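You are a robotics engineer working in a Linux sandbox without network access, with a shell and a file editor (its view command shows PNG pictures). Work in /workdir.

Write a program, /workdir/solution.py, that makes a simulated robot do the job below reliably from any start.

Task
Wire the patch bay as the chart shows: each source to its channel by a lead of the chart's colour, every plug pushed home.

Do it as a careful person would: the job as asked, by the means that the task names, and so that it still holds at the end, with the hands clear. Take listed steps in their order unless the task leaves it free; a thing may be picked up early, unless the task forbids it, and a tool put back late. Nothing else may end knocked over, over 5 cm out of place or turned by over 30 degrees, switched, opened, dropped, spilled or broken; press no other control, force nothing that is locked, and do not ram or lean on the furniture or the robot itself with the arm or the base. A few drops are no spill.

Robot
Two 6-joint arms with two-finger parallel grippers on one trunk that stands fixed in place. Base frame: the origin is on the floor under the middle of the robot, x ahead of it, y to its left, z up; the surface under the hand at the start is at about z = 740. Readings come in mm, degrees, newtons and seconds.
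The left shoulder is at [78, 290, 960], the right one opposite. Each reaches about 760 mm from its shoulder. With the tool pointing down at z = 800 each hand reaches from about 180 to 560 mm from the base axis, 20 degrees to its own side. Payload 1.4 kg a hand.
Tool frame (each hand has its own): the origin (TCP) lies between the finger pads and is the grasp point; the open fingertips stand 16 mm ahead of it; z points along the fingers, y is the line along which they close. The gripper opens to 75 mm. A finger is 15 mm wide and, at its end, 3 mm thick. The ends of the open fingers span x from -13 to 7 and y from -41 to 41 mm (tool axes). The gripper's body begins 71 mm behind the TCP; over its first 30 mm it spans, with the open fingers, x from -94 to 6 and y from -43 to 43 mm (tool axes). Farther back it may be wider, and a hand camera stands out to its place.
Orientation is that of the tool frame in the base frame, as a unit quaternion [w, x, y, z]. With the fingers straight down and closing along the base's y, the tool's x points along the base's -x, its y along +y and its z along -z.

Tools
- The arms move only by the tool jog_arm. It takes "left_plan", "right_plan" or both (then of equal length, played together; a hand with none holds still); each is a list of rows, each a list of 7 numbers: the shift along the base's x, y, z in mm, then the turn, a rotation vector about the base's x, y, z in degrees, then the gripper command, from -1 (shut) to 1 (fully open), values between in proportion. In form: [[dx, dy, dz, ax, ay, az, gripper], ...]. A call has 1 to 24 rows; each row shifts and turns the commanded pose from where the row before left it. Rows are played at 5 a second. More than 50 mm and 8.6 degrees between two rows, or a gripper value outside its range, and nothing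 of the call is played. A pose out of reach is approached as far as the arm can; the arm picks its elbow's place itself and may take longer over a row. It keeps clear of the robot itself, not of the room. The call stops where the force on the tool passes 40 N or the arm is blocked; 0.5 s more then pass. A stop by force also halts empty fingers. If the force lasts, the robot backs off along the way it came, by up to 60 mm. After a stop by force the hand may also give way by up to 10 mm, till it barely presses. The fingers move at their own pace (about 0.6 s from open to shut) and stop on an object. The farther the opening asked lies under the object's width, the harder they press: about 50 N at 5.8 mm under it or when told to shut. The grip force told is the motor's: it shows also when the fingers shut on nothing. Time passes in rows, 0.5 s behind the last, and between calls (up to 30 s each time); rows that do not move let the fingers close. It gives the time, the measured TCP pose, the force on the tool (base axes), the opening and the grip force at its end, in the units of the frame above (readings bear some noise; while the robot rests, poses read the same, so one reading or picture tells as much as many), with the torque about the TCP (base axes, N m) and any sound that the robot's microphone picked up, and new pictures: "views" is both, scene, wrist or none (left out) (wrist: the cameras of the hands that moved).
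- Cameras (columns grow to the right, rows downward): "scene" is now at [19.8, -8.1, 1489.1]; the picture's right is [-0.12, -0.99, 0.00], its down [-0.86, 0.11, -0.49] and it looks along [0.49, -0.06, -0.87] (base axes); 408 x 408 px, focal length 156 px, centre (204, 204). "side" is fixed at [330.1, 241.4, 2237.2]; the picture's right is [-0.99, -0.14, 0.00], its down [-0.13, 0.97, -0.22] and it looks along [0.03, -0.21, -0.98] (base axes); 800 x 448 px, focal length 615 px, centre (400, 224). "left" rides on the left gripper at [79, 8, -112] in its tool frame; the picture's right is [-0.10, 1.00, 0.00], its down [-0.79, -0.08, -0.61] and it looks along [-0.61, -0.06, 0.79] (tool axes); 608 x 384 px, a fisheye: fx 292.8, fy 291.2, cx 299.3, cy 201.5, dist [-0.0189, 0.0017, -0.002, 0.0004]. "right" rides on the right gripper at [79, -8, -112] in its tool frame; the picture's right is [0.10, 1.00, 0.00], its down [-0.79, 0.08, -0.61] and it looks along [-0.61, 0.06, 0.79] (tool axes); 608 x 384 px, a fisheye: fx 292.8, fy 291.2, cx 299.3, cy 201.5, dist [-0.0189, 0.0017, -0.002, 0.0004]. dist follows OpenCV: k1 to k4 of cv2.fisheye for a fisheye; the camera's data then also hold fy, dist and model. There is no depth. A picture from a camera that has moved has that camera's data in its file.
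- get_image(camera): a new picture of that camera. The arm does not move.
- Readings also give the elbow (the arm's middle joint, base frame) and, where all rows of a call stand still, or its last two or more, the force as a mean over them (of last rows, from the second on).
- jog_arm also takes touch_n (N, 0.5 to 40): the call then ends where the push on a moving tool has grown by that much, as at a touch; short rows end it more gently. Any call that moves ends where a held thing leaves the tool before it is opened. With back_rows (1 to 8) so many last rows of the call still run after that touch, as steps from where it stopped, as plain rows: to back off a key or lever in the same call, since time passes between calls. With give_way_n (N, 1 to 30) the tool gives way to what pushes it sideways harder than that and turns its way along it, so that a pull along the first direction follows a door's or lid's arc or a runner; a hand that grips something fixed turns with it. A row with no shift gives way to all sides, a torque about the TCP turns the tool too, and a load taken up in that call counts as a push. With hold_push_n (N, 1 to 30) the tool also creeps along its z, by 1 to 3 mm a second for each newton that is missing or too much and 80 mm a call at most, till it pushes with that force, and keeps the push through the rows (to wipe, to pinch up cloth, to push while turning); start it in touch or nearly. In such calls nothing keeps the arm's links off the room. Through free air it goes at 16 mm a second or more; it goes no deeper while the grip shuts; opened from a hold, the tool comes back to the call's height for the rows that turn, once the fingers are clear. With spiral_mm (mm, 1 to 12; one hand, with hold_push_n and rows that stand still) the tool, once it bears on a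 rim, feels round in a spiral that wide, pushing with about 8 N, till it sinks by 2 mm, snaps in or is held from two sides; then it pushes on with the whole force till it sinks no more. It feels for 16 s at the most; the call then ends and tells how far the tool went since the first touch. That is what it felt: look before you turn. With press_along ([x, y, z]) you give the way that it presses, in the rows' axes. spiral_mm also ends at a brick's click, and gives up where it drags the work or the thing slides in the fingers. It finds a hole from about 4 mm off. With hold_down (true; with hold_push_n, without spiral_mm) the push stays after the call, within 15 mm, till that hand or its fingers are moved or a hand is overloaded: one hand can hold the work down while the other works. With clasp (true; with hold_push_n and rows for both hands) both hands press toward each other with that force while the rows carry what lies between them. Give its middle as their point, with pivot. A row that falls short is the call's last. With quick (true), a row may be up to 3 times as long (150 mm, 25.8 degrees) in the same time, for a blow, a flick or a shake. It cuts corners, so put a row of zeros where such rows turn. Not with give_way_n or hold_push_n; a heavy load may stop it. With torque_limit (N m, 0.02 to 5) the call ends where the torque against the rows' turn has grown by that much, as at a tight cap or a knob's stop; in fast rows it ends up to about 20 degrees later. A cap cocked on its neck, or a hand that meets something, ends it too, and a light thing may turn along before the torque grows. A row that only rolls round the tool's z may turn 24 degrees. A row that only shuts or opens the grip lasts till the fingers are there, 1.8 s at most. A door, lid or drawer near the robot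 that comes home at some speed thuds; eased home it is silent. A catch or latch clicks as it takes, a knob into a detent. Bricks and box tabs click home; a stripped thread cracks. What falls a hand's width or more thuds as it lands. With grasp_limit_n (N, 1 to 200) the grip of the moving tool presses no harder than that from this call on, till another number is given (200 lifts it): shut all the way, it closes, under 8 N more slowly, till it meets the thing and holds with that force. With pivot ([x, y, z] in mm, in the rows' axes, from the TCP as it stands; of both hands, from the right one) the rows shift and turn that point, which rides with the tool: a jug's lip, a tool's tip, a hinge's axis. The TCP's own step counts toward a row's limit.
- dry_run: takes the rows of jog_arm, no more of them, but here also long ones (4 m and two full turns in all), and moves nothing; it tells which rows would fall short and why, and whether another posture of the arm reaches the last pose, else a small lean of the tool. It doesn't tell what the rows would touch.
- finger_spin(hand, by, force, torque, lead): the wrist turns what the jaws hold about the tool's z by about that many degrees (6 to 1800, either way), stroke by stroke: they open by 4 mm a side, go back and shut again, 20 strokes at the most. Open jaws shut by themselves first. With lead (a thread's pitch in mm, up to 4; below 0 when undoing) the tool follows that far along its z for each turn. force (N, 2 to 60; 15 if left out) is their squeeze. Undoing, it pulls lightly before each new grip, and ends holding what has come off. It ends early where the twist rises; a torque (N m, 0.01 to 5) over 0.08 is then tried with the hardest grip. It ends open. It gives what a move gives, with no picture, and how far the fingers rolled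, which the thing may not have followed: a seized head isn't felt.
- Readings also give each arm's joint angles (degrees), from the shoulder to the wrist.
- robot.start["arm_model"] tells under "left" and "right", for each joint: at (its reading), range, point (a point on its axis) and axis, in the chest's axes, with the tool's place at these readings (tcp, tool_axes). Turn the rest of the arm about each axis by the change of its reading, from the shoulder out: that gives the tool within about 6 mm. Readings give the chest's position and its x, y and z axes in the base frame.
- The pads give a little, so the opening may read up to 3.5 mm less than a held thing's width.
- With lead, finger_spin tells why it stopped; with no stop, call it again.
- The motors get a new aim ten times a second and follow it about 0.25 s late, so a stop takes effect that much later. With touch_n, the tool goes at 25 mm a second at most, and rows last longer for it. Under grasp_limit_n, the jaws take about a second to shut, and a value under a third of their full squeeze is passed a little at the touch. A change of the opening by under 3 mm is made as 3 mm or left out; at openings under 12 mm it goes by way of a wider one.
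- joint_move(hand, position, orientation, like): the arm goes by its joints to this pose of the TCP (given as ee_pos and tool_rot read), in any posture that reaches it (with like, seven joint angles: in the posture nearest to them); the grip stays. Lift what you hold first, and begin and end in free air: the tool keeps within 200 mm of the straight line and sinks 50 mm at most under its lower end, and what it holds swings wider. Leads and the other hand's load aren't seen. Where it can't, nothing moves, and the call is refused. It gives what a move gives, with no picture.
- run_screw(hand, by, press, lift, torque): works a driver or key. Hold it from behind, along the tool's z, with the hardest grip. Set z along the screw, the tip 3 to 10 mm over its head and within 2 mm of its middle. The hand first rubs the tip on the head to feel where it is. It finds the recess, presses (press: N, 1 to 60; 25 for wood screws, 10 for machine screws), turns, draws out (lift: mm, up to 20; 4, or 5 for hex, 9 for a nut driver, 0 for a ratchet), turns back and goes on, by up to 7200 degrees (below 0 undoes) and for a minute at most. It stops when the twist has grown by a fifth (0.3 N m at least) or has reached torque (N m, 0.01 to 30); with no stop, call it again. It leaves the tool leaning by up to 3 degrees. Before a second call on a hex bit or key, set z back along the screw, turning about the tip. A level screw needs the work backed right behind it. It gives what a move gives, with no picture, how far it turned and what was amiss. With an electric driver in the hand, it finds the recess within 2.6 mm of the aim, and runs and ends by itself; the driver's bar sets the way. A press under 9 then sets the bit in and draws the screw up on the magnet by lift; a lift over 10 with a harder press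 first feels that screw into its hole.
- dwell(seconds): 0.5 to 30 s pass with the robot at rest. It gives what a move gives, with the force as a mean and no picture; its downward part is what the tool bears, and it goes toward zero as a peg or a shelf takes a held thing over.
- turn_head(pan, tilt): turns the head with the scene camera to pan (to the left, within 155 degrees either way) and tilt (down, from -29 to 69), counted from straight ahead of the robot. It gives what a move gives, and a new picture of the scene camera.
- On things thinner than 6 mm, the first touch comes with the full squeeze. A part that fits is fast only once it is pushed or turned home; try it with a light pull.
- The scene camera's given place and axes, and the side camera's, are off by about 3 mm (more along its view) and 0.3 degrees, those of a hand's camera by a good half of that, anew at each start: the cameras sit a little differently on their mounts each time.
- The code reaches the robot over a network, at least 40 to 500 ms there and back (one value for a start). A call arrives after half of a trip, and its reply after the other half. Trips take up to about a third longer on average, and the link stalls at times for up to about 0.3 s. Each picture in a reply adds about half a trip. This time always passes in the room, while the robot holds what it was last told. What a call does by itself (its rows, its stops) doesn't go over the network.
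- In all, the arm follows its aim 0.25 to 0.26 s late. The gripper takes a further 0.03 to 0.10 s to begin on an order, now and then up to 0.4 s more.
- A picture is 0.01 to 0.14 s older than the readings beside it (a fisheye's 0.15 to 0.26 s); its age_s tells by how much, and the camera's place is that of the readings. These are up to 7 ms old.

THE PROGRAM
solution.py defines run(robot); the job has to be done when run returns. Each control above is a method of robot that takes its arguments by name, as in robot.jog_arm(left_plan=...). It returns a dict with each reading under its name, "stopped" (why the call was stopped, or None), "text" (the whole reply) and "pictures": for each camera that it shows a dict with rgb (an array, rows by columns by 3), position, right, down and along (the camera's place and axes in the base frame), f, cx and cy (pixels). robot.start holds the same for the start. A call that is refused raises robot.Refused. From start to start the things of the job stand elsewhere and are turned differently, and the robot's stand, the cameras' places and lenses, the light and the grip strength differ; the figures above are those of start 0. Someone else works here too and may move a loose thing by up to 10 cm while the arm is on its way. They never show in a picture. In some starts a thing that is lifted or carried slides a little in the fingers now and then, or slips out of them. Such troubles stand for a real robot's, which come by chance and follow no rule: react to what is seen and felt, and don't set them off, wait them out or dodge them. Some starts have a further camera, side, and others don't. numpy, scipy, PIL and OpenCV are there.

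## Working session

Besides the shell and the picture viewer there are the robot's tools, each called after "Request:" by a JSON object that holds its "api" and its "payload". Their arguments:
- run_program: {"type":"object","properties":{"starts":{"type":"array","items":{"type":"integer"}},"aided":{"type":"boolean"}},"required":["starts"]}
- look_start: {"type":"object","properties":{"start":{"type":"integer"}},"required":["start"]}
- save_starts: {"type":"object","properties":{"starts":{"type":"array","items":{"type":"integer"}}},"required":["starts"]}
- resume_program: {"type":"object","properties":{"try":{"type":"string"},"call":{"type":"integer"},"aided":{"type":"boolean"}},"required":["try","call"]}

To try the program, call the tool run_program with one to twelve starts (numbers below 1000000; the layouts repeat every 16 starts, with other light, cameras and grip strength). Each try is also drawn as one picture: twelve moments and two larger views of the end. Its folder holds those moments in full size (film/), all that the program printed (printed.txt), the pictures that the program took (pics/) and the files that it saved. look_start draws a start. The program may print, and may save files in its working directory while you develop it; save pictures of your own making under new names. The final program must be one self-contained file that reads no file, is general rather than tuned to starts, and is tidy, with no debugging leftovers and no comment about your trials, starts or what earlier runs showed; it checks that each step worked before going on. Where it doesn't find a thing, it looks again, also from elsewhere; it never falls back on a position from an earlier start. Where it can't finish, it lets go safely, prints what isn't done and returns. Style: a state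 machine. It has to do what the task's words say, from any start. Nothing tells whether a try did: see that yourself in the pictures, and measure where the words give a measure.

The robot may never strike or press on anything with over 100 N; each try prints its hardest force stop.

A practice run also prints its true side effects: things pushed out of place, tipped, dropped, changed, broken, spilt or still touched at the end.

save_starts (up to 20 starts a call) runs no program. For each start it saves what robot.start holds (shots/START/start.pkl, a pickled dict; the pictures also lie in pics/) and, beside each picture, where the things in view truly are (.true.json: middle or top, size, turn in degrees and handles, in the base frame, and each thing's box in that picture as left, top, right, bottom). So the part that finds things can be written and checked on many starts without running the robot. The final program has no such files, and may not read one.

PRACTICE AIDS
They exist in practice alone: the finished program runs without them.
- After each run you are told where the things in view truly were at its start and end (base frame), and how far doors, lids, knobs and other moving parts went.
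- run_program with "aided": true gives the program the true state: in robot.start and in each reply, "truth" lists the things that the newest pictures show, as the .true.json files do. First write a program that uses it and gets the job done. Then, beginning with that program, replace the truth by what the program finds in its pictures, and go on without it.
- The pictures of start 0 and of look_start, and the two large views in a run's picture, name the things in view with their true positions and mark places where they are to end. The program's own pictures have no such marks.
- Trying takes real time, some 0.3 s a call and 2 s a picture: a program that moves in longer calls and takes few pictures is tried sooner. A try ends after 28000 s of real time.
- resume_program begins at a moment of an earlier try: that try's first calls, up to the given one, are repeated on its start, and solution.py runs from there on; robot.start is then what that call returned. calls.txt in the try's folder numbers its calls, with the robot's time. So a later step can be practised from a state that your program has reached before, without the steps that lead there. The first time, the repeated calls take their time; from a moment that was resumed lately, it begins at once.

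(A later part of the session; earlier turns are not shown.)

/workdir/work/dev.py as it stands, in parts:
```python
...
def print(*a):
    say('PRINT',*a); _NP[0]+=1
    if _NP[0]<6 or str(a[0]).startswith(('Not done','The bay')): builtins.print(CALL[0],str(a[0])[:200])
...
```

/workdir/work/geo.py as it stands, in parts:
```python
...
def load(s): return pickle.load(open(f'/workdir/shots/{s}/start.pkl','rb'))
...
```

```bash
cd /workdir && timeout 500 python3 work/t54.py 020 2>&1 | cut -c1-200 | head -90
```

```text
start0 30 r at [360.  14.] yaw  112 rel   65 (0.0, -10.0) held [3.6 3. ] | set [-1.   0.9 14.7] down [-1.   2.3  2.7] press [-1.7 -0.7  3.3] shut [-1.2 -4.8  3.8] free [ 1.  -0.1 -0.5]
start0 58 r at [315.  -8.] yaw   78 rel   28 (0.0, 0.0) held [2.4 2.5] | set [-0.6 -0.5 15.3] down [-1.3  2.2  2.2] press [0.9 0.3 4.2] shut [ 0.4 -1.4  4.3] free [ 1.   0.1 -0.5]
start0 84 r at [ 281. -286.] yaw  101 rel  100 (0.0, -20.0) held [-1.8  1.1] | set [-2.1 -0.9 14.6] down [ 0.9  1.4 -0.6] press [2.5 1.2 0.9] shut [ 0.7 -1.7  0.7] free [-0.4  0.1  0.3]
start0 113 l at [331. -43.] yaw  -75 rel  -23 (0.0, 0.0) held [2.4 0.2] | set [-2.8 -0.1 13.2] down [-3.1 -3.4  0.9] press [ 0.2 -0.5  3.4] shut [ 0.2 -4.3  3.6] free [ 0.2 -0.  -0.1]
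start0 138 l at [407. 209.] yaw  -94 rel  -80 (0.0, 0.0) held [7.8 0. ] | set [-0.3  1.8 15.8] down [ 0.3 -1.5  0.8] press [ 0.4 -1.6  0.8] shut [0.3 1.2 0.8] free [ 0.7 -0.1 -0.4]
start0 166 r at [351. -49.] yaw   68 rel   26 (0.0, 0.0) held [-3.9  1.1] | set [-2.   1.1 13.3] down [ 2.4 -0.8  0.6] press [7.4 1.9 3.6] shut [7.  0.  3.5] free [ 0.3  0.  -0.1]
start0 194 l at [647. 194.] yaw  -76 rel  -66 (7.0, 10.0) held [ 5.7 -1.3] | set [-1.7 -2.   8.6] down [0.5 1.5 1.9] press [-0.3  4.2  2.7] shut [-0.5 -1.3  0.3] free [ 0.8  0.1 -0.4]
start0 224 r at [345. -54.] yaw   54 rel   13 (0.0, 0.0) held [2.8 1.2] | set [ 0.8 -0.5 15.4] down [-4.4  0.5 -1.7] press [0.6 3.  1.5] shut [-0.1  6.4  1.2] free [-1.1 -0.2  0.7]
start0 268 r at [ 438. -368.] yaw   97 rel  109 (0.0, -20.0) held [-4.5  1.7] | set [-5.2 -4.9 20.8] down [ 0.2 -4.3  1.8] press [-0.8 -2.8  0.6] shut [-0.8 -0.8  0.2] free [-1.3  0.3  0.8]
start0 296 r at [340. -30.] yaw   66 rel   21 (0.0, 0.0) held [-1.7  0.9] | set [-3.6  2.2 13.2] down [ 1.  -3.   1.1] press [ 4.7 -0.8  3.1] shut [4.  3.3 2.6] free [-0.3 -0.   0.1]
start0 322 l at [488. 236.] yaw  -82 rel  -75 (0.0, 0.0) held [2.3 0.5] | set [-1.4 -6.6  0.6] down [-1.7 -7.7  0.5] press [ 1.  -7.4  1.5] shut [0.5 1.  1.5] free [ 0.9 -0.  -0.5]
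start0 352 r at [341. 172.] yaw   70 rel   10 (0.0, 0.0) held [-1.3  1. ] | set [ 2.9 -3.5 21.4] down [-1.4 -1.5  0.5] press [ 3.  -3.   2.8] shut [3.5 5.1 2.7] free [-2.3 -0.2  1.4]
start0 379 r at [ 552. -385.] yaw   85 rel   96 (0.0, -10.0) held [ 5.5 -0.1] | set [-3.4 -6.4 17.9] down [ 0.  -1.   2.6] press [-0.4 -1.4  3.9] shut [1.7 1.5 4. ] free [ 0.5 -0.1 -0.3]
start0 424 r at [ 319. -273.] yaw  -69 rel  -73 (0.0, 0.0) held [-1.6 -0.3] | set [-0.4 -3.1 13.2] down [ 3.4 -2.7  0.8] press [ 6.5 -2.3  2.6] shut [ 6.6 -7.8  2.3] free [ 0.7 -0.  -0.4]
start0 450 l at [286. 205.] yaw -101 rel  -79 (0.0, 10.0) held [ 3.2 -0. ] | set [-3.   2.2  7.4] down [-0.3 -2.9  0.1] press [ 1.5 -2.1  1.9] shut [ 1.9 -3.5  1.7] free [ 0.9  0.1 -0.5]
start0 481 r at [344. 168.] yaw   67 rel    7 (0.0, 0.0) held [-3.6  0.2] | set [ 1.5  0.5 18.4] down [-2.2  1.3  1.8] press [ 1.9 -0.7  4.1] shut [ 2.1 -0.3  4.3] free [-3.6 -0.2  1.7]
start0 506 r at [ 448. -532.] yaw   83 rel  116 (0.0, -30.0) held [-3.4  1.6] | set [-5.1 -0.2 19. ] down [ 1.4  2.8 -0.3] press [ 4.2  4.7 -0.5] shut [-3.8 -2.2 -1.9] free [-2.9  1.4  2. ]
start0 536 l at [339. 158.] yaw   72 rel   99 (0.0, -10.0) held [1.3 0.8] | set [-3.3 -2.8 13.9] down [ 4.3 -0.9  3. ] press [ 4.1 -1.1  3.1] shut [5.1 1.8 2.9] free [ 4.8 -0.9 -2.6]
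start0 560 l at [360. 181.] yaw   55 rel   76 (0.0, 0.0) held [0.2 2.1] | set [-1.6 -5.5 18.5] down [-0.7  2.  -1. ] press [-0.  -1.8 -0.5] shut [ 0.2  5.5 -0.8] free [-1.2 -0.   0.7]
start0 584 l at [359. 182.] yaw   64 rel   85 (0.0, -10.0) held [7.3 0.3] | set [-2.2 -3.5 18.1] down [-1.4 -0.1  1.5] press [-1.4 -0.3  1.4] shut [-1.7 -1.2  1.7] free [ 1.6 -0.2 -1. ]
start0 608 l at [359. 184.] yaw   62 rel   83 (7.0, 0.0) held [0.3 0.2] | set [-1.8 -2.2 16.6] down [ 0.3  1.3 -0.1] press [-0.6  2.   0.2] shut [-0.8  0.9 -0.9] free [-0.5 -0.   0.3]
start0 632 l at [365. 186.] yaw   65 rel   85 (-7.0, -10.0) held [-0.4 -0.4] | set [-1.4 -0.1 15.2] down [-1.3  2.5  1.8] press [ 1.  -3.6  3.7] shut [2.2 4.2 1.8] free [ 1.2 -0.2 -0.8]
start11 32 r at [ 341. -141.] yaw  105 rel   76 (0.0, -10.0) held [-3.1  3.3] | set [ 1.2  2.8 13.2] down [ 0.2  3.9 -0.1] press [3.9 5.4 1.5] shut [ 3.7 -0.2  1.5] free [ 0.5 -0.  -0.3]
start11 62 l at [ 280. -262.] yaw  -85 rel  -16 (0.0, 0.0) held [3.9 0.3] | set [-1.5 -1.3 15.3] down [-1.7  0.9 -1.2] press [2.7 3.  1.3] shut [ 3.  -1.3  1.4] free [-0.  0.  0.]
start11 87 l at [344.   4.] yaw  -99 rel  -52 (0.0, 0.0) held [ 8.5 -0.3] | set [-1.   1.4 13.7] down [-0.9 -1.6 -1.2] press [1.8 1.9 0.2] shut [ 3.6 -2.8  0.7] free [ 0.8 -0.1 -0.5]
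start11 114 r at [325. -44.] yaw   69 rel   24 (0.0, 0.0) held [-2.   3.3] | set [ 0.2 -2.3 15. ] down [-0.5  2.  -0.8] press [3.5 1.4 2.1] shut [3.2 6.4 1.9] free [-0.1 -0.   0.1]
start11 141 r at [ 346. -382.] yaw   65 rel   84 (0.0, -10.0) held [-0.   3.9] | set [ 3.7 -3.7 17.7] down [ 0.4  1.2 -0.4] press [-0.4 -0.  -0.6] shut [ 1.3  3.7 -0.5] free [-0.7 -0.   0.4]
start11 175 r at [366.  74.] yaw   52 rel    0 (0.0, 0.0) held [-8.1  5.8] | set [-17.1   6.5   7.9] down [-7.6  0.3 -0.3] press [-5.1  5.2 -0.5] shut [-5.3  8.1 -0.7] free [-6.4 -0.   2.9]
start11 200 r at [ 411. -472.] yaw   90 rel  119 (0.0, -30.0) held [-3.7  4.4] | set [-4.7 -1.5 17.4] down [-0.7  0.7 -1.8] press [-1.   3.1 -2.1] shut [ 0.2  2.7 -2.2] free [-2.   0.9  1.2]
start11 244 r at [ 288. -471.] yaw  -68 rel  -28 (0.0, -10.0) held [6.2 3. ] | set [ 0.3  8.8 13.6] down [-3.7 -0.7 -1.6] press [-1.8  2.2 -0.6] shut [-2.5 -0.  -0.6] free [-0.8  0.2  0.5]
start11 272 r at [442. 121.] yaw  -11 rel  -60 (0.0, 0.0) held [-1.8  3.3] | set [ 3.2  1.8 21.1] down [-1.6 -1.5 -2.8] press [ 3.9  2.3 -1.1] shut [ 3.5  1.6 -1.2] free [-2.3 -0.2  1.5]
start11 304 r at [ 290. -471.] yaw  -76 rel  -35 (0.0, 0.0) held [5.4 2.8] | set [ 4.6  6.7 22.1] down [-2.  -0.4 -0.5] press [-2.   2.   0.1] shut [-1.1 -0.1  0.7] free [-0.5  0.   0.3]
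start11 332 l at [590. 136.] yaw  -81 rel  -64 (0.0, 0.0) held [-1.  -2.1] | set [-4.2 -4.   1.2] down [-1.5 -1.8 -0.9] press [ 1.5 -5.   0.4] shut [1.2 0.2 0.4] free [ 1.3 -0.  -0.7]
start11 386 r at [352. -16.] yaw   55 rel   11 (0.0, 10.0) held [1.3 3.1] | set [-0.8  3.5 16.5] down [-2.7  1.9 -0.6] press [-0.3  1.4  0.3] shut [-0.8  1.  -0. ] free [-0.8 -0.3  0.5]
start11 413 r at [ 527. -502.] yaw   94 rel  119 (-7.0, -30.0) held [-5.   1.5] | set [0.8 4.2 4.1] down [ 3.9  0.8 -1.1] press [6.5 0.6 0.9] shut [10.1 -2.1  0.8] free [-0.9  0.4  0.6]
start11 449 r at [374. -20.] yaw   77 rel   35 (-7.0, 0.0) held [ 0.3 -0.8] | set [ 3.8  6.8 14. ] down [ 2.3 -2.1  0.9] press [ 4.7 -6.   2.2] shut [ 4.8 -6.   2. ] free [-0.  0.  0.]
start11 506 r at [ 661. -497.] yaw   82 rel  102 (-14.0, -40.0) held [8.  0.2] | set [-2.5  1.  14.8] down [-1.9  1.3  1.4] press [ 0.  -1.9  4.2] shut [-1.2 -1.2  2.1] free [-1.1  1.1  0.9]
start11 539 l at [361. -14.] yaw   82 rel  129 (0.0, -40.0) held [3.5 2.3] | set [-1.2 -1.1  1.8] down [-1.1  2.2 -0.4] press [2.3 0.9 1.2] shut [1.1 1.  1.1] free [ 1.3 -1.1 -1. ]
start11 561 l at [368.  29.] yaw   53 rel   95 (0.0, -10.0) held [5.1 0.2] | set [ 1.2 -2.3 12. ] down [ 1.7  3.8 -1.2] press [ 5.1  2.2 -0.2] shut [6.2 3.3 0.3] free [ 1.4 -0.3 -0.9]
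start11 593 l at [508. 115.] yaw  -93 rel  -71 (0.0, 0.0) held [7.2 0.2] | set [-0.3  2.6 17.9] down [-2.  -1.6 -1.4] press [ 2.2 -3.2  0.3] shut [ 1.5 -6.2 -0.3] free [ 1.6 -0.2 -1. ]
start11 622 r at [336. 136.] yaw   71 rel   12 (0.0, 0.0) held [-3.8  3.6] | set [ 1.5 -0.6 21.6] down [-0.9  2.3 -0.4] press [2.9 1.4 2.2] shut [3.2 0.1 2.2] free [-1.2 -0.1  0.7]
start12 30 r at [348.  29.] yaw  109 rel   59 (0.0, 0.0) held [5.  0.3] | set [-3.4  1.2 14.4] down [-1.3  3.3  1.2] press [-0.5  4.   1.7] shut [0.2 1.3 1.4] free [ 0.5 -0.  -0.3]
start12 58 r at [292.  69.] yaw   78 rel   18 (0.0, 0.0) held [-4.9  0.6] | set [-4.6  4.1 12.1] down [ 4.9 -2.3  2.1] press [ 9.4 -5.6  4.4] shut [ 9.  -1.6  4. ] free [-0.5 -0.1  0.3]
start12 84 r at [ 345. -319.] yaw  103 rel  109 (0.0, -30.0) held [1.4 2.6] | set [-1.5  1.6 13.9] down [ 1.4  2.  -0.5] press [2.6 1.1 1.3] shut [6.1 7.4 0.7] free [ 2.2 -0.8 -1.4]
start12 114 l at [333.  -1.] yaw  -60 rel  -12 (0.0, 0.0) held [ 9.3 -1.7] | set [-2.4 -1.3 13. ] down [-5.1 -0.9  1.5] press [-0.5  0.2  4.3] shut [-1.4  5.4  4.1] free [ 0.8 -0.1 -0.4]
start12 128 l at [326.  45.] yaw  -66 rel  -21 (0.0, 0.0) held [ 8.  -1.4] | set [-1.2 -0.8 14.2] down [-4.7 -2.9  1. ] press [-0.3  0.2  3.4] shut [-0.1  0.   3.5] free [ 0.4 -0.  -0.2]
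start12 154 l at [580. 265.] yaw  -84 rel  -81 (0.0, 0.0) held [-0.  -1.3] | set [-1.7  2.8 15.6] down [-1.  -0.7  0.2] press [ 2.9 -2.1  1.6] shut [3.  4.2 1. ] free [ 0.7 -0.  -0.4]
start12 184 r at [328.  49.] yaw   54 rel    0 (0.0, 0.0) held [-0.9  5.5] | set [-0.3  0.9 14. ] down [-2.1  2.5 -1.3] press [1.8 1.4 1.3] shut [1.9 5.1 1.1] free [-2.5 -0.3  1.3]
start12 210 r at [ 583. -343.] yaw   95 rel  101 (-7.0, -10.0) held [ 8.5 -0.9] | set [-0.2 -3.  19.4] down [0.3 0.8 2. ] press [-1.1  3.   1.9] shut [0.2 7.1 0.4] free [ 3.4 -0.5 -2.2]
start12 239 l at [331. -12.] yaw  -68 rel  -17 (0.0, -10.0) held [ 4.6 -1.6] | set [-0.7  1.2 14.1] down [-0.6 -3.3  3.2] press [ 3.2 -2.   5.5] shut [3.8 1.  5.2] free [ 1.4 -0.4 -0.8]
start12 266 r at [ 499. -330.] yaw   89 rel   94 (0.0, -10.0) held [ 8.6 -0.7] | set [-1.8 -0.6 14.8] down [ 1.8  2.6 -1.4] press [ 2.8 -0.2  0. ] shut [ 3.4  3.2 -0.4] free [ 1.2 -0.1 -0.8]
start12 328 r at [ 341. -271.] yaw  -58 rel  -62 (0.0, 0.0) held [14.  -1.2] | set [-0.3 -1.2 14.7] down [-1.2 -4.   1.5] press [-1.5 -4.1  1.4] shut [-1.7 -0.3  1.5] free [ 0.9  0.1 -0.6]
start12 343 r at [ 349. -278.] yaw  -45 rel  -48 (0.0, -10.0) held [ 9.7 -1.2] | set [-0.9  0.2 13.9] down [-2.2 -1.3  0.6] press [ 0.7 -2.6  2.2] shut [1.3 5.2 2.4] free [ 1.  -0.2 -0.7]
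start12 358 r at [ 319. -301.] yaw  -49 rel  -46 (0.0, 0.0) held [11.8 -0.8] | set [-0.8 -2.  15.3] down [-0.4 -2.9  1.2] press [-0.8 -2.8  1.2] shut [-0.8 -4.   1.3] free [ 1.   0.  -0.7]
start12 373 r at [ 357. -278.] yaw  -55 rel  -58 (0.0, 10.0) held [12.7 -0.8] | set [-0.2  1.6 15.8] down [-1.9 -3.4  1.3] press [-3.8 -2.1  0.6] shut [-3.4 -0.8  0.8] free [ 1.   0.2 -0.7]
start12 388 r at [ 317. -319.] yaw  -50 rel  -43 (0.0, -10.0) held [10.1 -1.1] | set [-0.5 -0.3 15.2] down [-0.1 -3.7  1.8] press [ 0.1 -3.8  1.7] shut [1.6 4.7 2.3] free [ 1.  -0.1 -0.6]
start12 404 l at [394. 271.] yaw  -85 rel  -82 (0.0, 0.0) held [ 7.4 -1.9] | set [-2.6  2.4 15.1] down [ 0.1 -0.2  0.3] press [2.2 0.7 2. ] shut [1.1 0.3 1.8] free [ 0.7 -0.1 -0.5]
start12 440 l at [297.  91.] yaw  -80 rel  -37 (0.0, 0.0) held [5.9 1.7] | set [-0.8 -2.1 13.7] down [3.  1.6 1. ] press [7.  2.7 3.1] shut [8.7 5.8 3.6] free [ 0. -0.  0.]
start12 471 r at [ 292. -199.] yaw  -75 rel  -98 (-7.0, 10.0) held [2.4 0.9] | set [-0.1  1.4 14.3] down [0.  1.  1.4] press [ 0.4 -0.2  1.6] shut [-0.9  3.8  0.1] free [-0.9 -0.1  0.5]
start12 500 r at [ 306. -395.] yaw  -63 rel  -39 (0.0, -10.0) held [3.8 1. ] | set [-0.9 -0.3 15.1] down [-1.  -1.1 -0.6] press [ 0.6 -4.4  0.7] shut [2.1 2.3 1. ] free [-0.3  0.   0.2]
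start3 31 r at [361.  68.] yaw   83 rel   32 (0.0, 0.0) held [-0.4  0.2] | set [-0.7  1.4 15.4] down [-1.6  2.1  1.1] press [ 2.2 -0.1  3.6] shut [ 1.6 -2.2  3.6] free [ 0.4 -0.  -0.2]
start3 59 r at [332.  43.] yaw   71 rel   18 (0.0, 0.0) held [-1.   0.4] | set [ 0.3 -0.2 16.3] down [-1.6  1.9  2. ] press [ 1.6 -0.3  4.2] shut [1.9 0.6 4.4] free [ 0.8  0.1 -0.4]
start3 84 r at [ 322. -190.] yaw   78 rel   56 (0.0, 0.0) held [0.5 0.2] | set [ 1.1  1.4 13.2] down [1.3 4.9 1.1] press [4.  1.6 2.7] shut [ 4.4 -0.6  2.8] free [ 1.4  0.3 -0.8]
start3 113 l at [ 374. -164.] yaw  -65 rel   -8 (0.0, 0.0) held [ 1.8 -3.1] | set [-0.9 -0.6 15.5] down [-1.3  0.5  3. ] press [ 4.5 -3.3  6. ] shut [4.  4.2 5.8] free [-0.3  0.   0.2]
start3 139 l at [466. 210.] yaw  -96 rel  -85 (0.0, 0.0) held [-2.1 -2.9] | set [ 1.3 -0.2 13.4] down [ 0.8 -1.1  0.8] press [3.7 1.4 2.6] shut [3.5 0.1 2.4] free [-0.3  0.   0.2]
start3 170 l at [ 340. -168.] yaw  -70 rel  -10 (0.0, 0.0) held [ 0.2 -2.5] | set [ 1.3  0.8 15.6] down [-0.4  0.   2.7] press [3.7 0.7 5.1] shut [ 4.2 -6.8  5. ] free [-0.6 -0.   0.3]
start3 204 l at [670. 257.] yaw -103 rel -100 (7.0, 40.0) held [13.8 -4.3] | set [-0.7 -2.5 13.5] down [-0.9 -1.1  3.5] press [-2.6  2.7  4.8] shut [ 2.2 -6.   1. ] free [-0.6 -0.5  0.5]
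start3 224 r at [ 334. -211.] yaw  -87 rel -104 (0.0, 20.0) held [ 1.9 -1.1] | set [ 1.  -1.6 14.2] down [-0.1  1.1  1.2] press [1.9 2.1 2.4] shut [3.2 2.  2.7] free [ 0.4  0.2 -0.3]
start3 252 r at [ 384. -200.] yaw  -97 rel -113 (0.0, 30.0) held [12.5 -1.6] | set [-0.1  1.8 16. ] down [0.2 1.3 3.1] press [0.9 1.4 3.1] shut [ 3.8 -4.   2.5] free [ 0.6  0.4 -0.4]
start3 266 r at [ 386. -195.] yaw  -43 rel  -60 (0.0, 0.0) held [ 4.  -1.1] | set [-0.4  1.2 15.5] down [-0.5 -1.3  0.7] press [ 0.6 -0.3  1.1] shut [ 2.2 -5.2  2.1] free [ 0.5  0.  -0.3]
start3 295 l at [346. 238.] yaw -102 rel  -91 (0.0, 10.0) held [ 8.8 -3.5] | set [-2.4  0.8  3.6] down [-0.6 -2.8  2.6] press [ 1.4 -0.3  4.7] shut [-0.2  4.2  4.3] free [ 0.3  0.  -0.2]
start3 310 l at [352. 269.] yaw  -80 rel  -75 (0.0, 0.0) held [ 7.5 -3.5] | set [ 1.2  0.7 15.1] down [ 2.4 -1.9  5.1] press [ 2.5 -3.8  5.3] shut [1.9 1.5 5. ] free [ 0.5 -0.  -0.3]
start3 341 r at [339. 187.] yaw   70 rel    9 (0.0, 0.0) held [-1.5 -0.6] | set [ 3.3 -7.  23.7] down [-0.7 -4.5  2.8] press [ 2.5 -6.9  4.9] shut [ 2.7 -6.3  5.1] free [-0.2 -0.   0.1]
start3 367 r at [ 512. -320.] yaw   96 rel  100 (0.0, -20.0) held [ 5.2 -0.4] | set [-1.6 -1.9 17.1] down [0.7 0.2 2. ] press [0.7 0.8 1.8] shut [-1.4 -3.6  1.6] free [ 0.5 -0.1 -0.3]
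start3 398 r at [ 340. -317.] yaw  -75 rel  -69 (0.0, 0.0) held [-0.1 -1.5] | set [ 2.7 -0.9 15. ] down [ 4.8 -0.7  2.2] press [ 4.9 -2.5  2.2] shut [ 4.8 -1.3  2.2] free [ 0.7 -0.  -0.4]
start3 424 r at [ 430. -323.] yaw   93 rel   98 (0.0, -10.0) held [-0.2  0.3] | set [ 1.9 -2.6 13.9] down [0.4 0.  1.8] press [-0.1  1.4  1.7] shut [-0.  -0.4  1.7] free [ 1.5 -0.1 -0.8]
start3 453 r at [ 364. -313.] yaw  -71 rel  -66 (0.0, 0.0) held [ 9.  -1.4] | set [ 1.1 -0.8 14.7] down [0.7 7.  2.7] press [1.3 7.6 2.6] shut [0.8 1.7 2.1] free [ 0.7  0.  -0.4]
start3 467 r at [ 363. -305.] yaw  -71 rel  -67 (0.0, 10.0) held [ 2.1 -1.1] | set [ 0.7 -1.8 15.1] down [ 4.1 -2.8  1.8] press [5.8 0.1 2.9] shut [ 5.5 -4.3  2.3] free [ 0.9  0.2 -0.5]
start3 493 r at [ 626. -343.] yaw   79 rel   84 (-7.0, -10.0) held [-5.2 -1. ] | set [ 5.3 16.9 -0.5] down [ 5.9 16.3 -0.4] press [ 4.6 16.6  0.6] shut [ 4.5 20.8 -0.4] free [ 0.7 -0.  -0.4]
start3 534 l at [371. 124.] yaw   95 rel  125 (0.0, -40.0) held [-3.6  0.4] | set [11.8  2.1  2.9] down [14.9  3.4  4.9] press [15.6  2.7  5.6] shut [ 7.6 -4.   4.3] free [ 2.1 -1.9 -1.6]
start3 565 l at [500. 260.] yaw  -86 rel  -82 (0.0, 0.0) held [ 8.  -3.3] | set [-2.   1.1 19.8] down [-3.3  2.   2.7] press [-0.2  2.1  4.3] shut [-0.2  1.   4.4] free [ 0.2 -0.  -0.1]
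start3 595 l at [380. 341.] yaw   86 rel   76 (0.0, 0.0) held [ 4.2 -1.5] | set [-1.8 -2.2 15.4] down [-2.4  0.1  3.4] press [-1.6  0.   3.9] shut [-1.7  5.9  3.6] free [ 1.6 -0.  -1. ]
start3 625 l at [362. 310.] yaw   47 rel   43 (0.0, 0.0) held [ 4.9 -1.7] | set [-1.6  2.5 13.5] down [-3.3  3.   1.3] press [1.  1.6 4. ] shut [0.3 4.6 3.5] free [ 1.8 -0.1 -1. ]
start5 30 r at [353. -23.] yaw  122 rel   78 (0.0, -10.0) held [ 1.  -0.5] | set [ 1.4  0.5 13.7] down [2.2 4.2 0.6] press [2.8 4.  0.9] shut [ 2.9 -2.6  1.6] free [ 1.4 -0.2 -0.8]
start5 59 r at [326.  66.] yaw   74 rel   19 (0.0, 0.0) held [ 0.6 -0. ] | set [-2.5  0.9 12.4] down [-2.3 -1.1  2.2] press [ 1.1 -1.   4.5] shut [ 1.1 -3.3  4.4] free [ 1.3  0.2 -0.8]
start5 85 l at [662. 320.] yaw  -88 rel  -91 (7.0, 30.0) held [-3.6 -1.6] | set [-1.1 -1.7 11.9] down [ 0.8 -2.2  1. ] press [0.2 0.7 1.7] shut [ 3.  -4.9  0. ] free [-0.2 -0.1  0.1]
start7 30 r at [342.  63.] yaw   78 rel   24 (0.0, 0.0) held [-0.8  0.2] | set [-1.9  2.5 13.5] down [-2.5  3.   1.9] press [1.2 2.9 4.6] shut [1.5 1.  4.7] free [ 1.2  0.1 -0.7]
start7 59 l at [ 322. -122.] yaw  -76 rel  -17 (0.0, 0.0) held [ 2.9 -0.2] | set [-1.7 -1.5 14. ] down [-3.5 -1.8  1.8] press [ 0.1 -2.7  4.7] shut [0.4 0.6 4.6] free [-0.6  0.   0.3]
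start7 85 r at [ 337. -224.] yaw   83 rel   68 (0.0, 0.0) held [ 6.  -0.6] | set [-1.  -2.3 13.6] down [-0.3  2.   2. ] press [-0.6  3.   2.1] shut [-0.4 -1.8  2.1] free [ 1.3  0.2 -0.8]
start7 114 l at [ 328. -150.] yaw  -75 rel  -14 (0.0, 0.0) held [ 0.  -0.4] | set [-0.9  0.2 13.8] down [-1.8 -0.5  1.4] press [ 2.  -0.1  3.7] shut [ 2.1 -0.6  3.9] free [-0.8  0.1  0.5]
```

```bash
cd /workdir && python3 work/sum.py 020 | cut -c1-420
```

```text
== 020_start0 
  [23] U6r+0 (-107,89,117)g0,-10>(-134,60,60) held(x4 p7.2 b8.3) e3 s25/35/35 D31 mate(-155,69,83) [52] L8r+0 (-155,69,83) e4 s23/30/31 D30 
  [78] U1r+47 (-172,-208,104)g0,-20>(-135,70,-60) e4 s30/30 D32 mate(-141,51,-74) [106] L2l+0 (-141,51,-74) e3 s27/34/34 D31 
  [132] U8l-22 (-65,290,-90)>(-119,68,62) held(x8 p2.2 b6.4) e3 s34/36 D31 mate(-112,27,74) [159] L9r+0 (-112,27,74) e3 s21/27/30/32 D30 
  [186] L7l+0 (170,297,-72)g7,10>(-134,17,60) held(x6 p1.1 b5.5) e4 s24/34/35 D31 mate(-119,29,61) [217] U9r+0 (-119,29,61) e4 s26/33 !!237:SEAT: the right arm: stopped in row 11 (right hand): the arm was block!! D30 
  [245] U2r+0 (154,-326,89)g-7,-20>(-135,26,-60) !!247:PICK: the right arm can't reach [ 610. -428.  776.]!! !!251:RECOVER: the right arm: the arm can't take that pose from this posture!! !!255:RECOVER: the right arm: the arm can't take that pose from this posture!! 
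  [262] U7r+0 (-14,-289,101)g0,-20>(-134,17,60) e3 s23/32/31 D30 mate(-133,50,73) [290] L5r+0 (-133,50,73) e3 s31/33 D31 
  [314] U2l+0 (8,324,-75)>(-135,236,60) e4 s28/34/34 D31 mate(-140,247,76) [345] L4r+0 (-140,247,76) e4 s25/33/32 D30 
  [372] L6r-47 (96,-283,88)g0,-10>(-119,-243,-62) held(x6 p-0.6 b7.1) e3 s27 !!393:SEAT: the right arm: the arm would meet the other arm!! D27 s31 !!409:SEAT: the right arm: the arm would meet the other arm!! D28 mate(-133,-194,-68) [418] U4r+0 (-133,-194,-68) e3 s24/33/34 D31 
  [443] L3l+0 (-193,286,-97)g0,10>(-119,287,62) e4 s29/33/33 D31 mate(-138,236,73) [473] U5r+0 (-138,236,73) e4 s33/31 D30 
  [500] U3r+0 (0,-459,86)g0,-30>(-135,192,60) e4 s31/32 D30 mate(-138,237,74) [530] L1l-47 (-138,237,74)g0,-10 !!539:ENTER: the bay's front doesn't show!! !!545:ENTER: the bay's front doesn't show!! mate(-119,264,60) [554] L1l-47 (-119,264,60) !!563:ENTER: the bay's front doesn't show!! !!569:ENTER: the bay's front doesn't show!! mate(-119,261,68) [578] L1l-47 (-119,261,68)g0,-10 held(x7 p1.1 b7.1) !!587:ENTER: the b
  INSPECT 16:28 14:28 !!662:The bay is wired as the chart shows.!! END t=1905 real=4466
== 020_start3 
  [23] L6r+0 (-112,90,82)>(-135,61,60) e3 s22/32/33 D31 mate(-150,74,73) [53] U4r+0 (-150,74,73) e3 s23/34/32 D31 
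  [78] L4r+47 (-154,-154,82)>(-120,-156,-62) e3 s21/32/32 D30 mate(-120,-124,-68) [105] U2l+0 (-120,-124,-68) held(x2 p1.2 b3.8) e3 s27/36/36 D30 
  [132] L5l+0 (-13,247,-98)>(-135,-105,-60) held(x-2 p0.8 b4.1) e3 s25/35/35 D30 mate(-150,-133,-70) [162] U7l+0 (-150,-133,-70) held(x0 p1.4 b4.3) e4 s34/36 D31 
  [189] L7l-47 (185,285,-97)g14,20>(-120,112,62) !!191:PICK: the left arm can't reach [661. 271. 776.]!! 
  [197] L7l-47 (187,293,-102)g7,40>(-120,112,62) held(x14 p2.7 b1.7) !!204:PICK: the yellow plug sits badly in the fingers!! 
  [218] L7r+47 (-147,-177,-85)g0,20>(-120,-287,-62) e3 s24/32/33 D30 mate(-105,-161,-97) [246] U9r+0 (-105,-161,-97)g0,30 held(x12 p1.3 b5.0) !!252:PICK: the yellow plug sits badly in the fingers!! mate(-99,-161,-44) [260] U9r+0 (-99,-161,-44) e4 s20/28/32 !!280:SEAT: the right arm: stopped in row 11 (right hand): the arm was block!! D30 
  [288] L3l+0 (-138,268,-102)g0,10>(-135,193,60) held(x9 p1.6 b3.1) !!295:PICK: the blue plug sits badly in the fingers!! 
  [304] L3l+0 (-129,296,-79)>(-135,193,60) held(x8 p1.7 b3.0) e4 s25/37/35 D31 mate(-141,210,70) [333] U5r+0 (-141,210,70) e3 s23/33/32 D31 
  [360] L8r+0 (24,-294,101)g0,-20>(-120,-332,-62) held(x5 p1.1 b6.3) e5 s27/29 !!383:SEAT: the right arm: stopped in row 11 (right hand): the arm was block!! D30 mate(-149,-274,-76) [392] U6r+0 (-149,-274,-76) e4 s25/34/33 D30 
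  [418] U8r+0 (-55,-296,93)g0,-10>(-120,-332,-62) e3 s23/31 !!438:SEAT: the right arm: stopped in row 11 (right hand): the arm was block!! D29 mate(-133,-273,-72) [447] L9r+47 (-133,-273,-72) held(x9 p0.6 b5.5) !!453:PICK: the yellow plug sits badly in the fingers!! mate(-126,-265,-72) [461] L9r+47 (-126,-265,-72)g0,10 e3 s25/32/31 D29 
  [486] U3r+0 (137,-312,79)g-7,-10>(-135,193,60) held(x-5 p-1.7 b6.2) e11 s24/33/32 D30 mate(-115,153,94) [528] L1l+0 (-115,153,94)g0,-40 !!537:ENTER: the bay's front doesn't show!! e3 s26/36/37 D31 
  [559] L2l-47 (11,293,-83)>(-120,332,62) held(x8 p2.0 b3.1) !!570:ENTER: the bay's front doesn't show!! !!576:ENTER: the bay's front doesn't show!! 
  [589] L2l-47 (-103,378,87)>(-120,332,62) !!600:ENTER: the bay's front doesn't show!! !!606:ENTER: the bay's front doesn't show!! 
  [619] L2l-47 (-120,348,48)>(-120,332,62) !!630:ENTER: the bay's front doesn't show!! !!636:ENTER: the bay's front doesn't show!! CAPPED !!655:Not done: source 1 lacks its red plug; channel 2 lacks its red plug!! END t=1813 real=4087
== 020_start5 
  [22] U6r+0 (-115,-20,116)g0,-10>(-134,60,60) e3 s23/30/33/32 D31 mate(-132,74,73) [53] L8r+0 (-132,74,73) e2 s23/33/33 D31 
  [77] L7l+0 (210,299,-96)g7,30>(-120,111,62) e3 s26/32/33 !!100:SEAT: the left arm: the arm would meet the other arm!! !!101:RECOVER: the left arm: the arm would meet the other arm!! !!102:RECOVER: the left arm: the arm would meet the other arm!! !!103:RECOVER: the left arm: the arm would meet the other arm!! !!104:RECOVER: the left arm: the arm would meet the other arm!! !!105:RECOVER: the left arm: the arm would m
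== 020_start7 
  [23] U4r+0 (-122,67,82)>(-135,-61,-59) e3 s32/32 D31 mate(-138,-101,-73) [51] L6l+0 (-138,-101,-73) e3 s24/32/33 D30 
  [78] L4r+47 (-114,-210,89)>(-120,-156,-62) held(x6 p0.7 b6.3) e3 s31/32 D31 mate(-132,-126,-73) [106] U2l+0 (-132,-126,-73) e3 s24/29/34 D31 
  [133] U6l+0 (-158,225,-59)>(-135,-149,-59) held(x9 p2.1 b5.1) !!139:PICK: the blue plug sits badly in the fingers!! 
  [148] U6l+0 (-145,242,-75)g0,-10>(-135,-149,-59) e3 s25/34/33 D31 mate(-134,-190,-70) [177] L8l+0 (-134,-190,-70) e3 s33/33 D30 
  [203] L9r+0 (9,-314,102)g0,-20>(-135,-281,-59) held(x7 p0.1 b7.7) e9 s18/20/26/31/32 D30 mateNONE mateNONE 
  [276] L7l+0 (-66,306,-113)g0,30>(-120,112,62) held(x7 p-0.5 b5.9) e3 s29/29 D31 mate(-145,41,67) [303] U9r+0 (-145,41,67) held(x-1 p0.0 b3.4) e3 s24/33/32 D31 
  [329] L5l+0 (220,296,-69)g0,50>(-120,200,62) held(x7 p1.0 b5.7) e4 s21/31/31 D31 mate(-124,154,67) [361] U7r+0 (-124,154,67) e5 s32/32 D30 
  [389] L3r+0 (122,-318,96)g-7,-10>(-135,193,60) e4 s31/32 D31 mate(-131,212,62) [421] U5r+0 (-131,212,62) e3 s24/31/32 D30 
  [448] U3r+0 (176,-277,136)g-14,-50>(-135,193,60) held(x-4 p-16.7 b3.2) !!455:PICK: the red plug sits badly in the fingers!! !!459:SHIFT: the right arm: stopped in row 1 (right hand): the held thing le!! 
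  [464] U3r+0 (83,-328,-26)>(-135,193,60) held(x6 p0.5 b6.4) e5 s22/30/31 D30 mate(-124,210,58) [497] L1l+0 (-124,210,58) e4 s25/35/34 D31 
  [523] L2l-47 (-49,284,-77)>(-120,332,62) !!534:ENTER: the bay's front doesn't show!! !!540:ENTER: the bay's front doesn't show!! 
  [554] L2l-47 (-101,419,10)>(-120,332,62) e5 s26/30/35 D31 mate(-115,210,89) [584] U1l+0 (-115,210,89)g0,-20 !!593:ENTER: the bay's front doesn't show!! e4 s24/30/35 D31 
  INSPECT 12:25 !!627:Not done: source 8 lacks its yellow plug!! END t=1785 real=3776
== 020_start11 
  [25] U4r+0 (-100,26,114)g0,-10>(-134,-61,-60) e3 s25/32/33 D31 mate(-155,-95,-81) [54] L6l-22 (-155,-95,-81) e4 s33/35 D32 
  [81] U6l-22 (-126,178,-95)>(-119,156,62) held(x8 p0.8 b6.5) e3 s37/38 D32 mate(-132,126,79) [107] L8r-22 (-132,126,79) e4 s22/32 !!127:SEAT: the right arm: stopped in row 10 (right hand): the arm was block!! D30 
  [135] L4r-47 (-76,-215,75)g0,-10>(-119,244,62) e6 s32/33 D32 mate(-112,233,58) [168] U2r+0 (-112,233,58) held(x-8 p-4.3 b12.9) e3 s20/30/31 D31 
  [194] L9r+0 (-2,-297,94)g0,-30>(-135,-281,-60) e12 s22/30 !!229:SEAT: the right arm: stopped in row 11 (right hand): the arm was block!! D30 mate(-127,-296,-65) [238] U8r+0 (-127,-296,-65)g0,-10 held(x6 p1.7 b9.5) e5 s22/26/31/33 D30 
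  [266] U9r+0 (-37,300,-7)>(-135,-281,-60) e3 s20/23/26/32 !!289:SEAT: the right arm: stopped in row 11 (right hand): the arm was block!! D30 mate(-125,-295,-71) [298] L7r+0 (-125,-295,-71) held(x5 p1.9 b9.3) e3 s22/31 !!316:SEAT: the right arm: stopped in row 11 (right hand): the arm was block!! D29 
  [324] L5l+0 (103,330,-75)>(-120,200,62) held(x-1 p-11.9 b7.1) e6 s27/34/34 D30 mate(-126,122,66) [357] U7r+0 (-126,122,66) !!364:PICK: the fingers didn't close on the yellow plug alone!! mate(-125,135,69) [369] U7r+0 (-125,135,69)g0,-10 !!375:PICK: the fingers didn't close on the yellow plug alone!! mate(-106,151,66) [380] U7r+0 (-106,151,66)g0,10 e3 s22/31 !!398:SEAT: the right arm: stopped in row 10 (right hand):
  [406] L3r+0 (119,-307,100)g-7,-30>(-120,288,62) e5 s21/23/30/34 D31 mate(-88,148,83) [441] U5r+0 (-88,148,83)g-7,0 e6 s17/21/28/32/32 D30 
  [473] U3r+0 SHIFTr (243,-289,113)g20,-28,-30>(-120,288,62) !!480:PICK: the fingers didn't close on the red plug alone!! 
  [486] U3r+0 SHIFTr (268,-286,101)g48,-21,-50>(-120,288,62) !!493:PICK: the fingers didn't close on the red plug alone!! 
  [499] U3r+0 (241,-289,86)g-14,-40>(-120,288,62) held(x8 p-1.5 b8.3) e4 s20/31/32/33 D30 mate(-103,159,89) [533] L1l+0 (-103,159,89)g0,-40 !!541:ENTER: the bay's front doesn't show!! !!546:ENTER: the bay's front doesn't show!! mate(-101,211,61) [555] L1l-22 (-101,211,61)g0,-10 held(x5 p-0.4 b7.4) e4 s19/25/36/38 !!580:SEAT: the right arm: joint 4 at its end (1 is at the shoulder)!! D31 
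  [586] L2l-47 (34,305,-86)>(-120,332,62) held(x7 p1.0 b7.0) e3 s26/36/36 D32 mate(-145,302,79) [615] U1r+22 (-145,302,79) e3 s32/33 D31 
  INSPECT !!652:The bay is wired as the chart shows.!! END t=1813 real=4143
== 020_start12 
  [22] U6r+0 (-110,33,114)>(-135,60,60) e3 s25/36/35 D31 mate(-157,75,87) [52] L8r+0 (-157,75,87) e4 s23/33/34 D31 
  [78] L2r+0 (-63,-308,112)g0,-30>(-134,26,-59) e3 s20/30/32/33 D31 mate(-113,14,-57) [107] U1l+0 (-113,14,-57) held(x9 p3.6 b4.2) !!114:PICK: the red plug sits badly in the fingers!! mate(-125,49,-61) [122] U1l+0 (-125,49,-61) held(x8 p2.9 b4.7) e3 s22/31/37 D32 
  [147] L7l+0 (104,294,-75)>(-135,16,60) e5 s34/36 D30 mate(-121,50,64) [177] U9r+0 (-121,50,64) held(x-1 p-10.6 b13.9) e2 s21/28/32/36 D30 
  [203] U2r+0 (174,-302,101)g-7,-10>(-134,26,-59) held(x8 p0.1 b6.2) e4 s33/35 D30 mate(-116,3,-63) [232] L4l+0 (-116,3,-63)g0,-10 e3 s26/37/37 D31 
  [258] L6r+47 (88,-297,96)g0,-10>(-120,-243,-61) held(x9 p-0.5 b6.7) !!266:PICK: the blue plug sits badly in the fingers!! SEARCH 
  [303] L6r+47 (158,-357,79)>(-120,-243,-61) !!309:PICK: the blue plug doesn't show between the fingers!! 
  [322] L6r+47 (-82,-264,-52)>(-120,-243,-61) held(x14 p2.4 b4.9) !!328:PICK: the blue plug sits badly in the fingers!! 
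  [337] L6r+47 (-67,-272,-41)g0,-10>(-120,-243,-61) held(x10 p2.4 b5.0) !!343:PICK: the blue plug sits badly in the fingers!! 
  [352] L6r+47 (-95,-298,-44)>(-120,-243,-61) held(x12 p2.7 b5.2) !!358:PICK: the blue plug sits badly in the fingers!! 
  [367] L6r+47 (-59,-268,-51)g0,10>(-120,-243,-61) held(x13 p2.5 b5.4) !!373:PICK: the blue plug sits badly in the fingers!! 
  [382] L6r+47 (-97,-316,-45)g0,-10>(-120,-243,-61) held(x10 p2.3 b5.2) !!388:PICK: the blue plug sits badly in the fingers!! 
  [397] L9l-47 (-81,276,-77)>(-120,23,62) held(x7 p1.2 b4.8) !!409:ENTER: the bay's front doesn't show!! e3 !!418:ENTER: the bay's front doesn't show!! 
  [433] L9l-47 (-160,91,-72)>(-120,23,62) held(x6 p5.4 b7.2) !!445:ENTER: the bay's front doesn't show!! !!451:ENTER: the bay's front doesn't show!! 
  [465] L9r-47 (-130,-199,-67)g-7,10>(-120,23,62) !!476:ENTER: the bay's front doesn't show!! !!481:ENTER: the bay's front doesn't show!! 
  [494] L9r-47 (-100,-392,-59)g0,-10>(-120,23,62) !!505:ENTER: the bay's front doesn't show!! !!510:ENTER: the bay's front doesn't show!! CAPPED !!528:Not done: source 3 lacks its red plug; channel 1 lacks its red plug; source 4 lacks its blue plug; channel 6 l!! END t=1518 real=2975
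```

```bash
cd /workdir && cat work/t55.py work/t37.py; grep -E '^\[(24[5-9]|25[0-6]) ' runs/020_start0/out.txt | cut -c1-260; python3 - <<'E'
import pickle
s=pickle.load(open('/workdir/shots/0/start.pkl','rb')); print(s['arm_model']['right']['range'], s['arm_model']['right']['at'])
E
```

```text
exec(open('/workdir/work/dbg.py').read())
import re
rows=[]; meets=[]
for d in sorted(glob.glob('/workdir/runs/%s_*'%sys.argv[1])):
    txt={}
    for l in open(d+'/out.txt'):
        m=re.match(r'\[(\d+) \d+s\]   [lr] (.*)',l)
        if m: txt[int(m[1])]=m[2]
    arms=None; prev=None; hold=None
    for r in load(d):
        if r['kind']=='state' and arms is None: job=pickle.loads(zlib.decompress(r['blob'])); arms={a.hand:a for a in job.arms}
        if r['kind']!='call' or arms is None: continue
        a=arms[r['hand']]; t=txt[r['call']]
        if r['who'][-2:]==['hold_bay','press']: hold=r
        if r['who'][-2:] in(['seat','press'],['seat','relax']) and hold:
            b=arms[hold['hand']]
            sep=cdist(a.skeleton(r['aim']),b.skeleton(hold['aim'])); 
            path=min(cdist(a.skeleton(r['reading']+s*(r['aim']-r['reading'])),b.skeleton(hold['aim'])).min() for s in np.linspace(0,1,11))
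            if r['who'][-1]=='press':
                g=gap(a.chain.pose(prev['reading']),a.chain.pose(r['aim']))
                rows.append((g[0],g[1],'blocked' in t,d[-2:],r['call'],r['hand'],np.round(r['aim']-prev['reading']),r['F']))
            meets.append((path,sep.min(),np.unravel_index(sep.argmin(),sep.shape),'meet' in t,d[-2:],r['call'],r['who'][-1]))
        if 'hold_bay' not in r['who']: prev=r
rows.sort(key=lambda x:-x[0])
for x in rows[:34]: print('%.0f mm %.1f deg'%x[:2],*x[2:])
print([ (round(x[0]),round(x[1])) for x in rows[34:] if x[2]], 'max deg unblocked',sorted([(round(x[1],1),round(x[0])) for x in rows if not x[2]])[-6:])
meets.sort(key=lambda x:x[0])
for x in meets[:25]+[m for m in meets[25:] if m[3]]: print('path %.0f end %.0f'%x[:2],tuple(map(int,x[2])),*x[3:])
exec(open('/workdir/work/dbg.py').read())
CH=[Wire((a,b),c) for a,b,c in ((0,10,'red'),(1,12,'red'),(2,9,'red'),(3,14,'blue'),(4,11,'blue'),(5,16,'blue'),(6,13,'yellow'),(7,17,'yellow'),(8,15,'yellow'))]
_m.TableTop=type('TableTop',(),{})
def mk(s):
    _m.Wire=collections.namedtuple("Wire", "source channel colour")
    run=glob.glob(f'/workdir/runs/01[01]_start{s}')[0]; o=state(run); c=object.__new__(Planner); c.__dict__.update(o.__dict__); _m.Wire=Wire
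    c.left.fellow,c.right.fellow=c.right,c.left; c.chart=CH; c.dropped=set(); c.failed_holds=[]; c.known_stances={}; c.filled={}; c.failed_stances=collections.Counter()
    c.leads=[Lead(col,[Plug(col,*p,0.9) for p in ps],cord) for col,ps,cord in pickle.load(open(f'/workdir/work/leads{s}.pkl','rb'))]
    c.leads=[l for l in c.leads if len(l.plugs)==2 or len(l.cord)>12]
    c.note_table(); return c
def jn(j): return 'UL'[j//9]+str(j%9+1)
def sn(s): return jn(s.jack)+s.arm.hand[0]+('%+d'%s.roll if s.roll else '')
def plot(c,lab):
    im=np.full((230,540,3),235,np.uint8); P=lambda p:np.round(c.bay.inverse(p)[...,[1,0]]*-0.5+[280,110]).astype(np.int32)
    cv2.fillPoly(im,[P(c.bay([(0,214,0),(110,214,0),(110,-214,0),(0,-214,0)]))],(120,120,120))
    h=c.table.points[c.table.vertices]; cv2.polylines(im,[P(np.c_[h,0*h[:,0]])],True,(180,180,180))
    for l in c.leads+c.loops:
        col=dict(red=(220,0,0),blue=(0,60,255),yellow=(200,160,0))[l.colour]; cv2.polylines(im,[P(l.cord)],False,col,1,cv2.LINE_AA)
        for p in l.plugs: cv2.line(im,P(p.centre-17*p.axis).tolist(),P(p.centre+17*p.axis).tolist(),col,5); cv2.line(im,P(p.centre).tolist(),P(p.tip).tolist(),(0,0,0),1)
    cv2.putText(im,lab,(150,20),0,0.5,(0,0,0),1); return im
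if __name__=='__main__':
 ims=[]
 for s in map(int,sys.argv[1:]):
  c=mk(s); out=[]; t=time.time(); first=plot(c,'start %d'%s); total=None
  if len(sys.argv)==2: print(' '.join(sn(x)+':%.1f'%x.cost for j in range(18) for x in c.stances(j,())))
  for n in range(23):
    half=[l for l in c.leads if l.jack is not None]
    if not half and not c.wires_with(0): break
    m=c.second_move(half[0]) if half else c.first_move()
    total=total or m.cost
    if m.lead is None: out.append('NOMOVE'); break
    j=m.stance.jack; loc='?'
    if m.lead.plugs:
      loc='(%d,%d)'%tuple(c.bay.inverse(m.lead.plugs[0].centre)[:2])
      if m.hold.grip is None:
        h=c.hold_for_shift(m)
        if h.grip is None or not np.isfinite(h.cost): out.append('STUCK'+loc); break
        cost,laid=c.best_spot(h.arm,h.grip.held('red'),c.spots(m.lead,h.plug,m.stance.arm)); c.leads.remove(m.lead)
        if len(laid.plugs)==1: laid.plugs+=[p for p in m.lead.plugs if p is not h.plug]
        c.leads.append(laid)
        out.append('SHIFT %s%s %s(%d,%d,%d) c%.1f->(%d,%d,%d)'%(m.lead.colour[0],loc,h.arm.hand[0],h.grip.tilt,h.grip.roll,h.grip.swing,h.cost,*c.bay.inverse(laid.plugs[0].centre)[:2],laid.plugs[0].yaw)); continue
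      c.leads.remove(m.lead)
    c.filled[j]=m.lead.colour; g=m.hold.grip; g='[%d,%d]'%(g.roll,g.swing) if g and g.cost>1 else ''
    if m.landing:
        p=m.landing; h=c.half_plugged(j,Plug(p.colour,p.centre-(34 if abs(c.bay.inverse(p.centre)[1]-JACKS[j,1])>150 else -14)*p.axis,p.axis)); cl=sum(clash(h,o) for o in c.leads+c.loops); c.leads.append(h)
        out.append('| %s%s %s>%d%s'%(loc,g,sn(m.stance),c.bay.inverse(p.centre)[1],'!%.1f'%cl if cl>0.5 else ''))
    else: out.append(g+sn(m.stance))
    if len(sys.argv)==2: ims.append(plot(c,out[-1]))
  print(s,'%.0fs total %.1f'%(time.time()-t,total),' '.join(out),flush=True); ims.append(first)
 sheet(ims,3)
[245 740s]   r view_jack/travel/move/follow [ 368.9 -257.4  904.4] [-2.3 43.6  0.3] lag [0.9 0.6 0.7 0.2 1.3 1.6] F [-0.02, -1.38, 2.23] w 21.1 PIC  
[245 740s] DEPTH 8 29.88882436489547
[245 740s] STATE plan_state
[245 740s] MOVE U2r+0 right red  from (154,-326,89) grip (42.0, -7, -20) cost 1.0 land (-135,26,-60) cpu 0.6
[245 740s] STATE pick_state
[246 745s]   r pick/travel/move/follow [ 437.7 -430.   906.5] [64.9 42.  -7. ] lag [-0.1 -0.4  1.7  0.2 -0.3 -1.2] F [-3.7, 3.3, -0.7] w 36.2   
[247 749s]   r pick/travel/move/follow [ 607.7 -425.9  802.6] [67.3 42.9 -6.7] lag [ 0.7 -2.9  8.3 -5.4  1.8  1.7] F [0.7, -1.37, 1.05] w 36.2 PIC  
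[247 749s] PRINT PICK: the right arm can't reach [ 610. -428.  776.]
[247 749s] STATE recover_state
[248 750s]   r recover_state/relax [ 604.4 -425.5  791.5] [67.2 42.5 -4.9] lag [ 0.1 -3.   3.9 -2.6  0.1  0.3] F [-1.7, 0.8, 1.1] w 36.2   
[249 752s]   r recover_state/relax [ 600.9 -422.6  778.8] [67.5 42.7 -3. ] lag [-0.  -4.3  5.9 -3.7  0.1  0.3] F [-4.9, 2.1, 1.1] w 36.2   
[250 753s]   r recover_state/grip [ 601.3 -422.8  780.4] [67.5 42.7 -3.1] lag [-0.  -5.1  7.9 -4.9  0.1  0.3] F [-4.11, 2.08, 1.45] w 36.2   
[251 754s]   r recover_state/follow [ 600.6 -420.3  769.6] [68.  43.2 -2.6] lag [ 0.4 -2.4  3.4 -1.8  1.   0.9] F [-3.0, 1.1, 2.2] w 36.2   ["right hand out of reach, approached as far as the arm can: row 1 (row 1: the arm can't take that pose from this postur
[251 754s] PRINT RECOVER: the right arm: the arm can't take that pose from this posture
[251 754s] STATE recover_state
[252 756s]   r recover_state/relax [ 597.1 -422.3  761. ] [68.2 42.9 -2. ] lag [ 0.3 -2.2  2.7 -1.6  0.1  0.7] F [-2.6, 0.0, 2.7] w 36.2   
[253 757s]   r recover_state/relax [ 602.8 -422.1  764.2] [68.6 44.1 -3.7] lag [ 0.1  0.8 -1.6  1.   0.8  0.6] F [0.9, 0.4, 3.6] w 36.2   
[254 758s]   r recover_state/grip [ 602.8 -422.1  764.2] [68.6 44.1 -3.7] lag [ 0.1  0.8 -1.6  1.   0.8  0.6] F [0.67, -0.05, 3.64] w 36.2   
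[255 759s]   r recover_state/follow [ 602.5 -420.8  763.1] [68.5 44.2 -3.6] lag [ 0.3  2.2 -3.7  1.4  0.8  0.5] F [-2.9, -0.6, 5.0] w 36.2   ["right hand out of reach, approached as far as the arm can: row 1 (row 1: the arm can't take that pose from this postu
[255 759s] PRINT RECOVER: the right arm: the arm can't take that pose from this posture
[255 759s] STATE recover_state
[256 761s]   r recover_state/relax [ 601.5 -419.8  762.3] [68.3 46.3 -3.4] lag [ 0.5 -0.1 -0.4  0.2  2.2  0.5] F [2.8, -3.2, 5.4] w 36.2   
[[-148.0, 173.0], [-88.0, 118.0], [0.0, 0.0], [2.0, 175.0], [-88.0, 88.0], [2.0, 178.0], [-118.0, 118.0]] [30.04, 13.87, 0.0, 84.63, 81.54, 89.32, 29.38]
```

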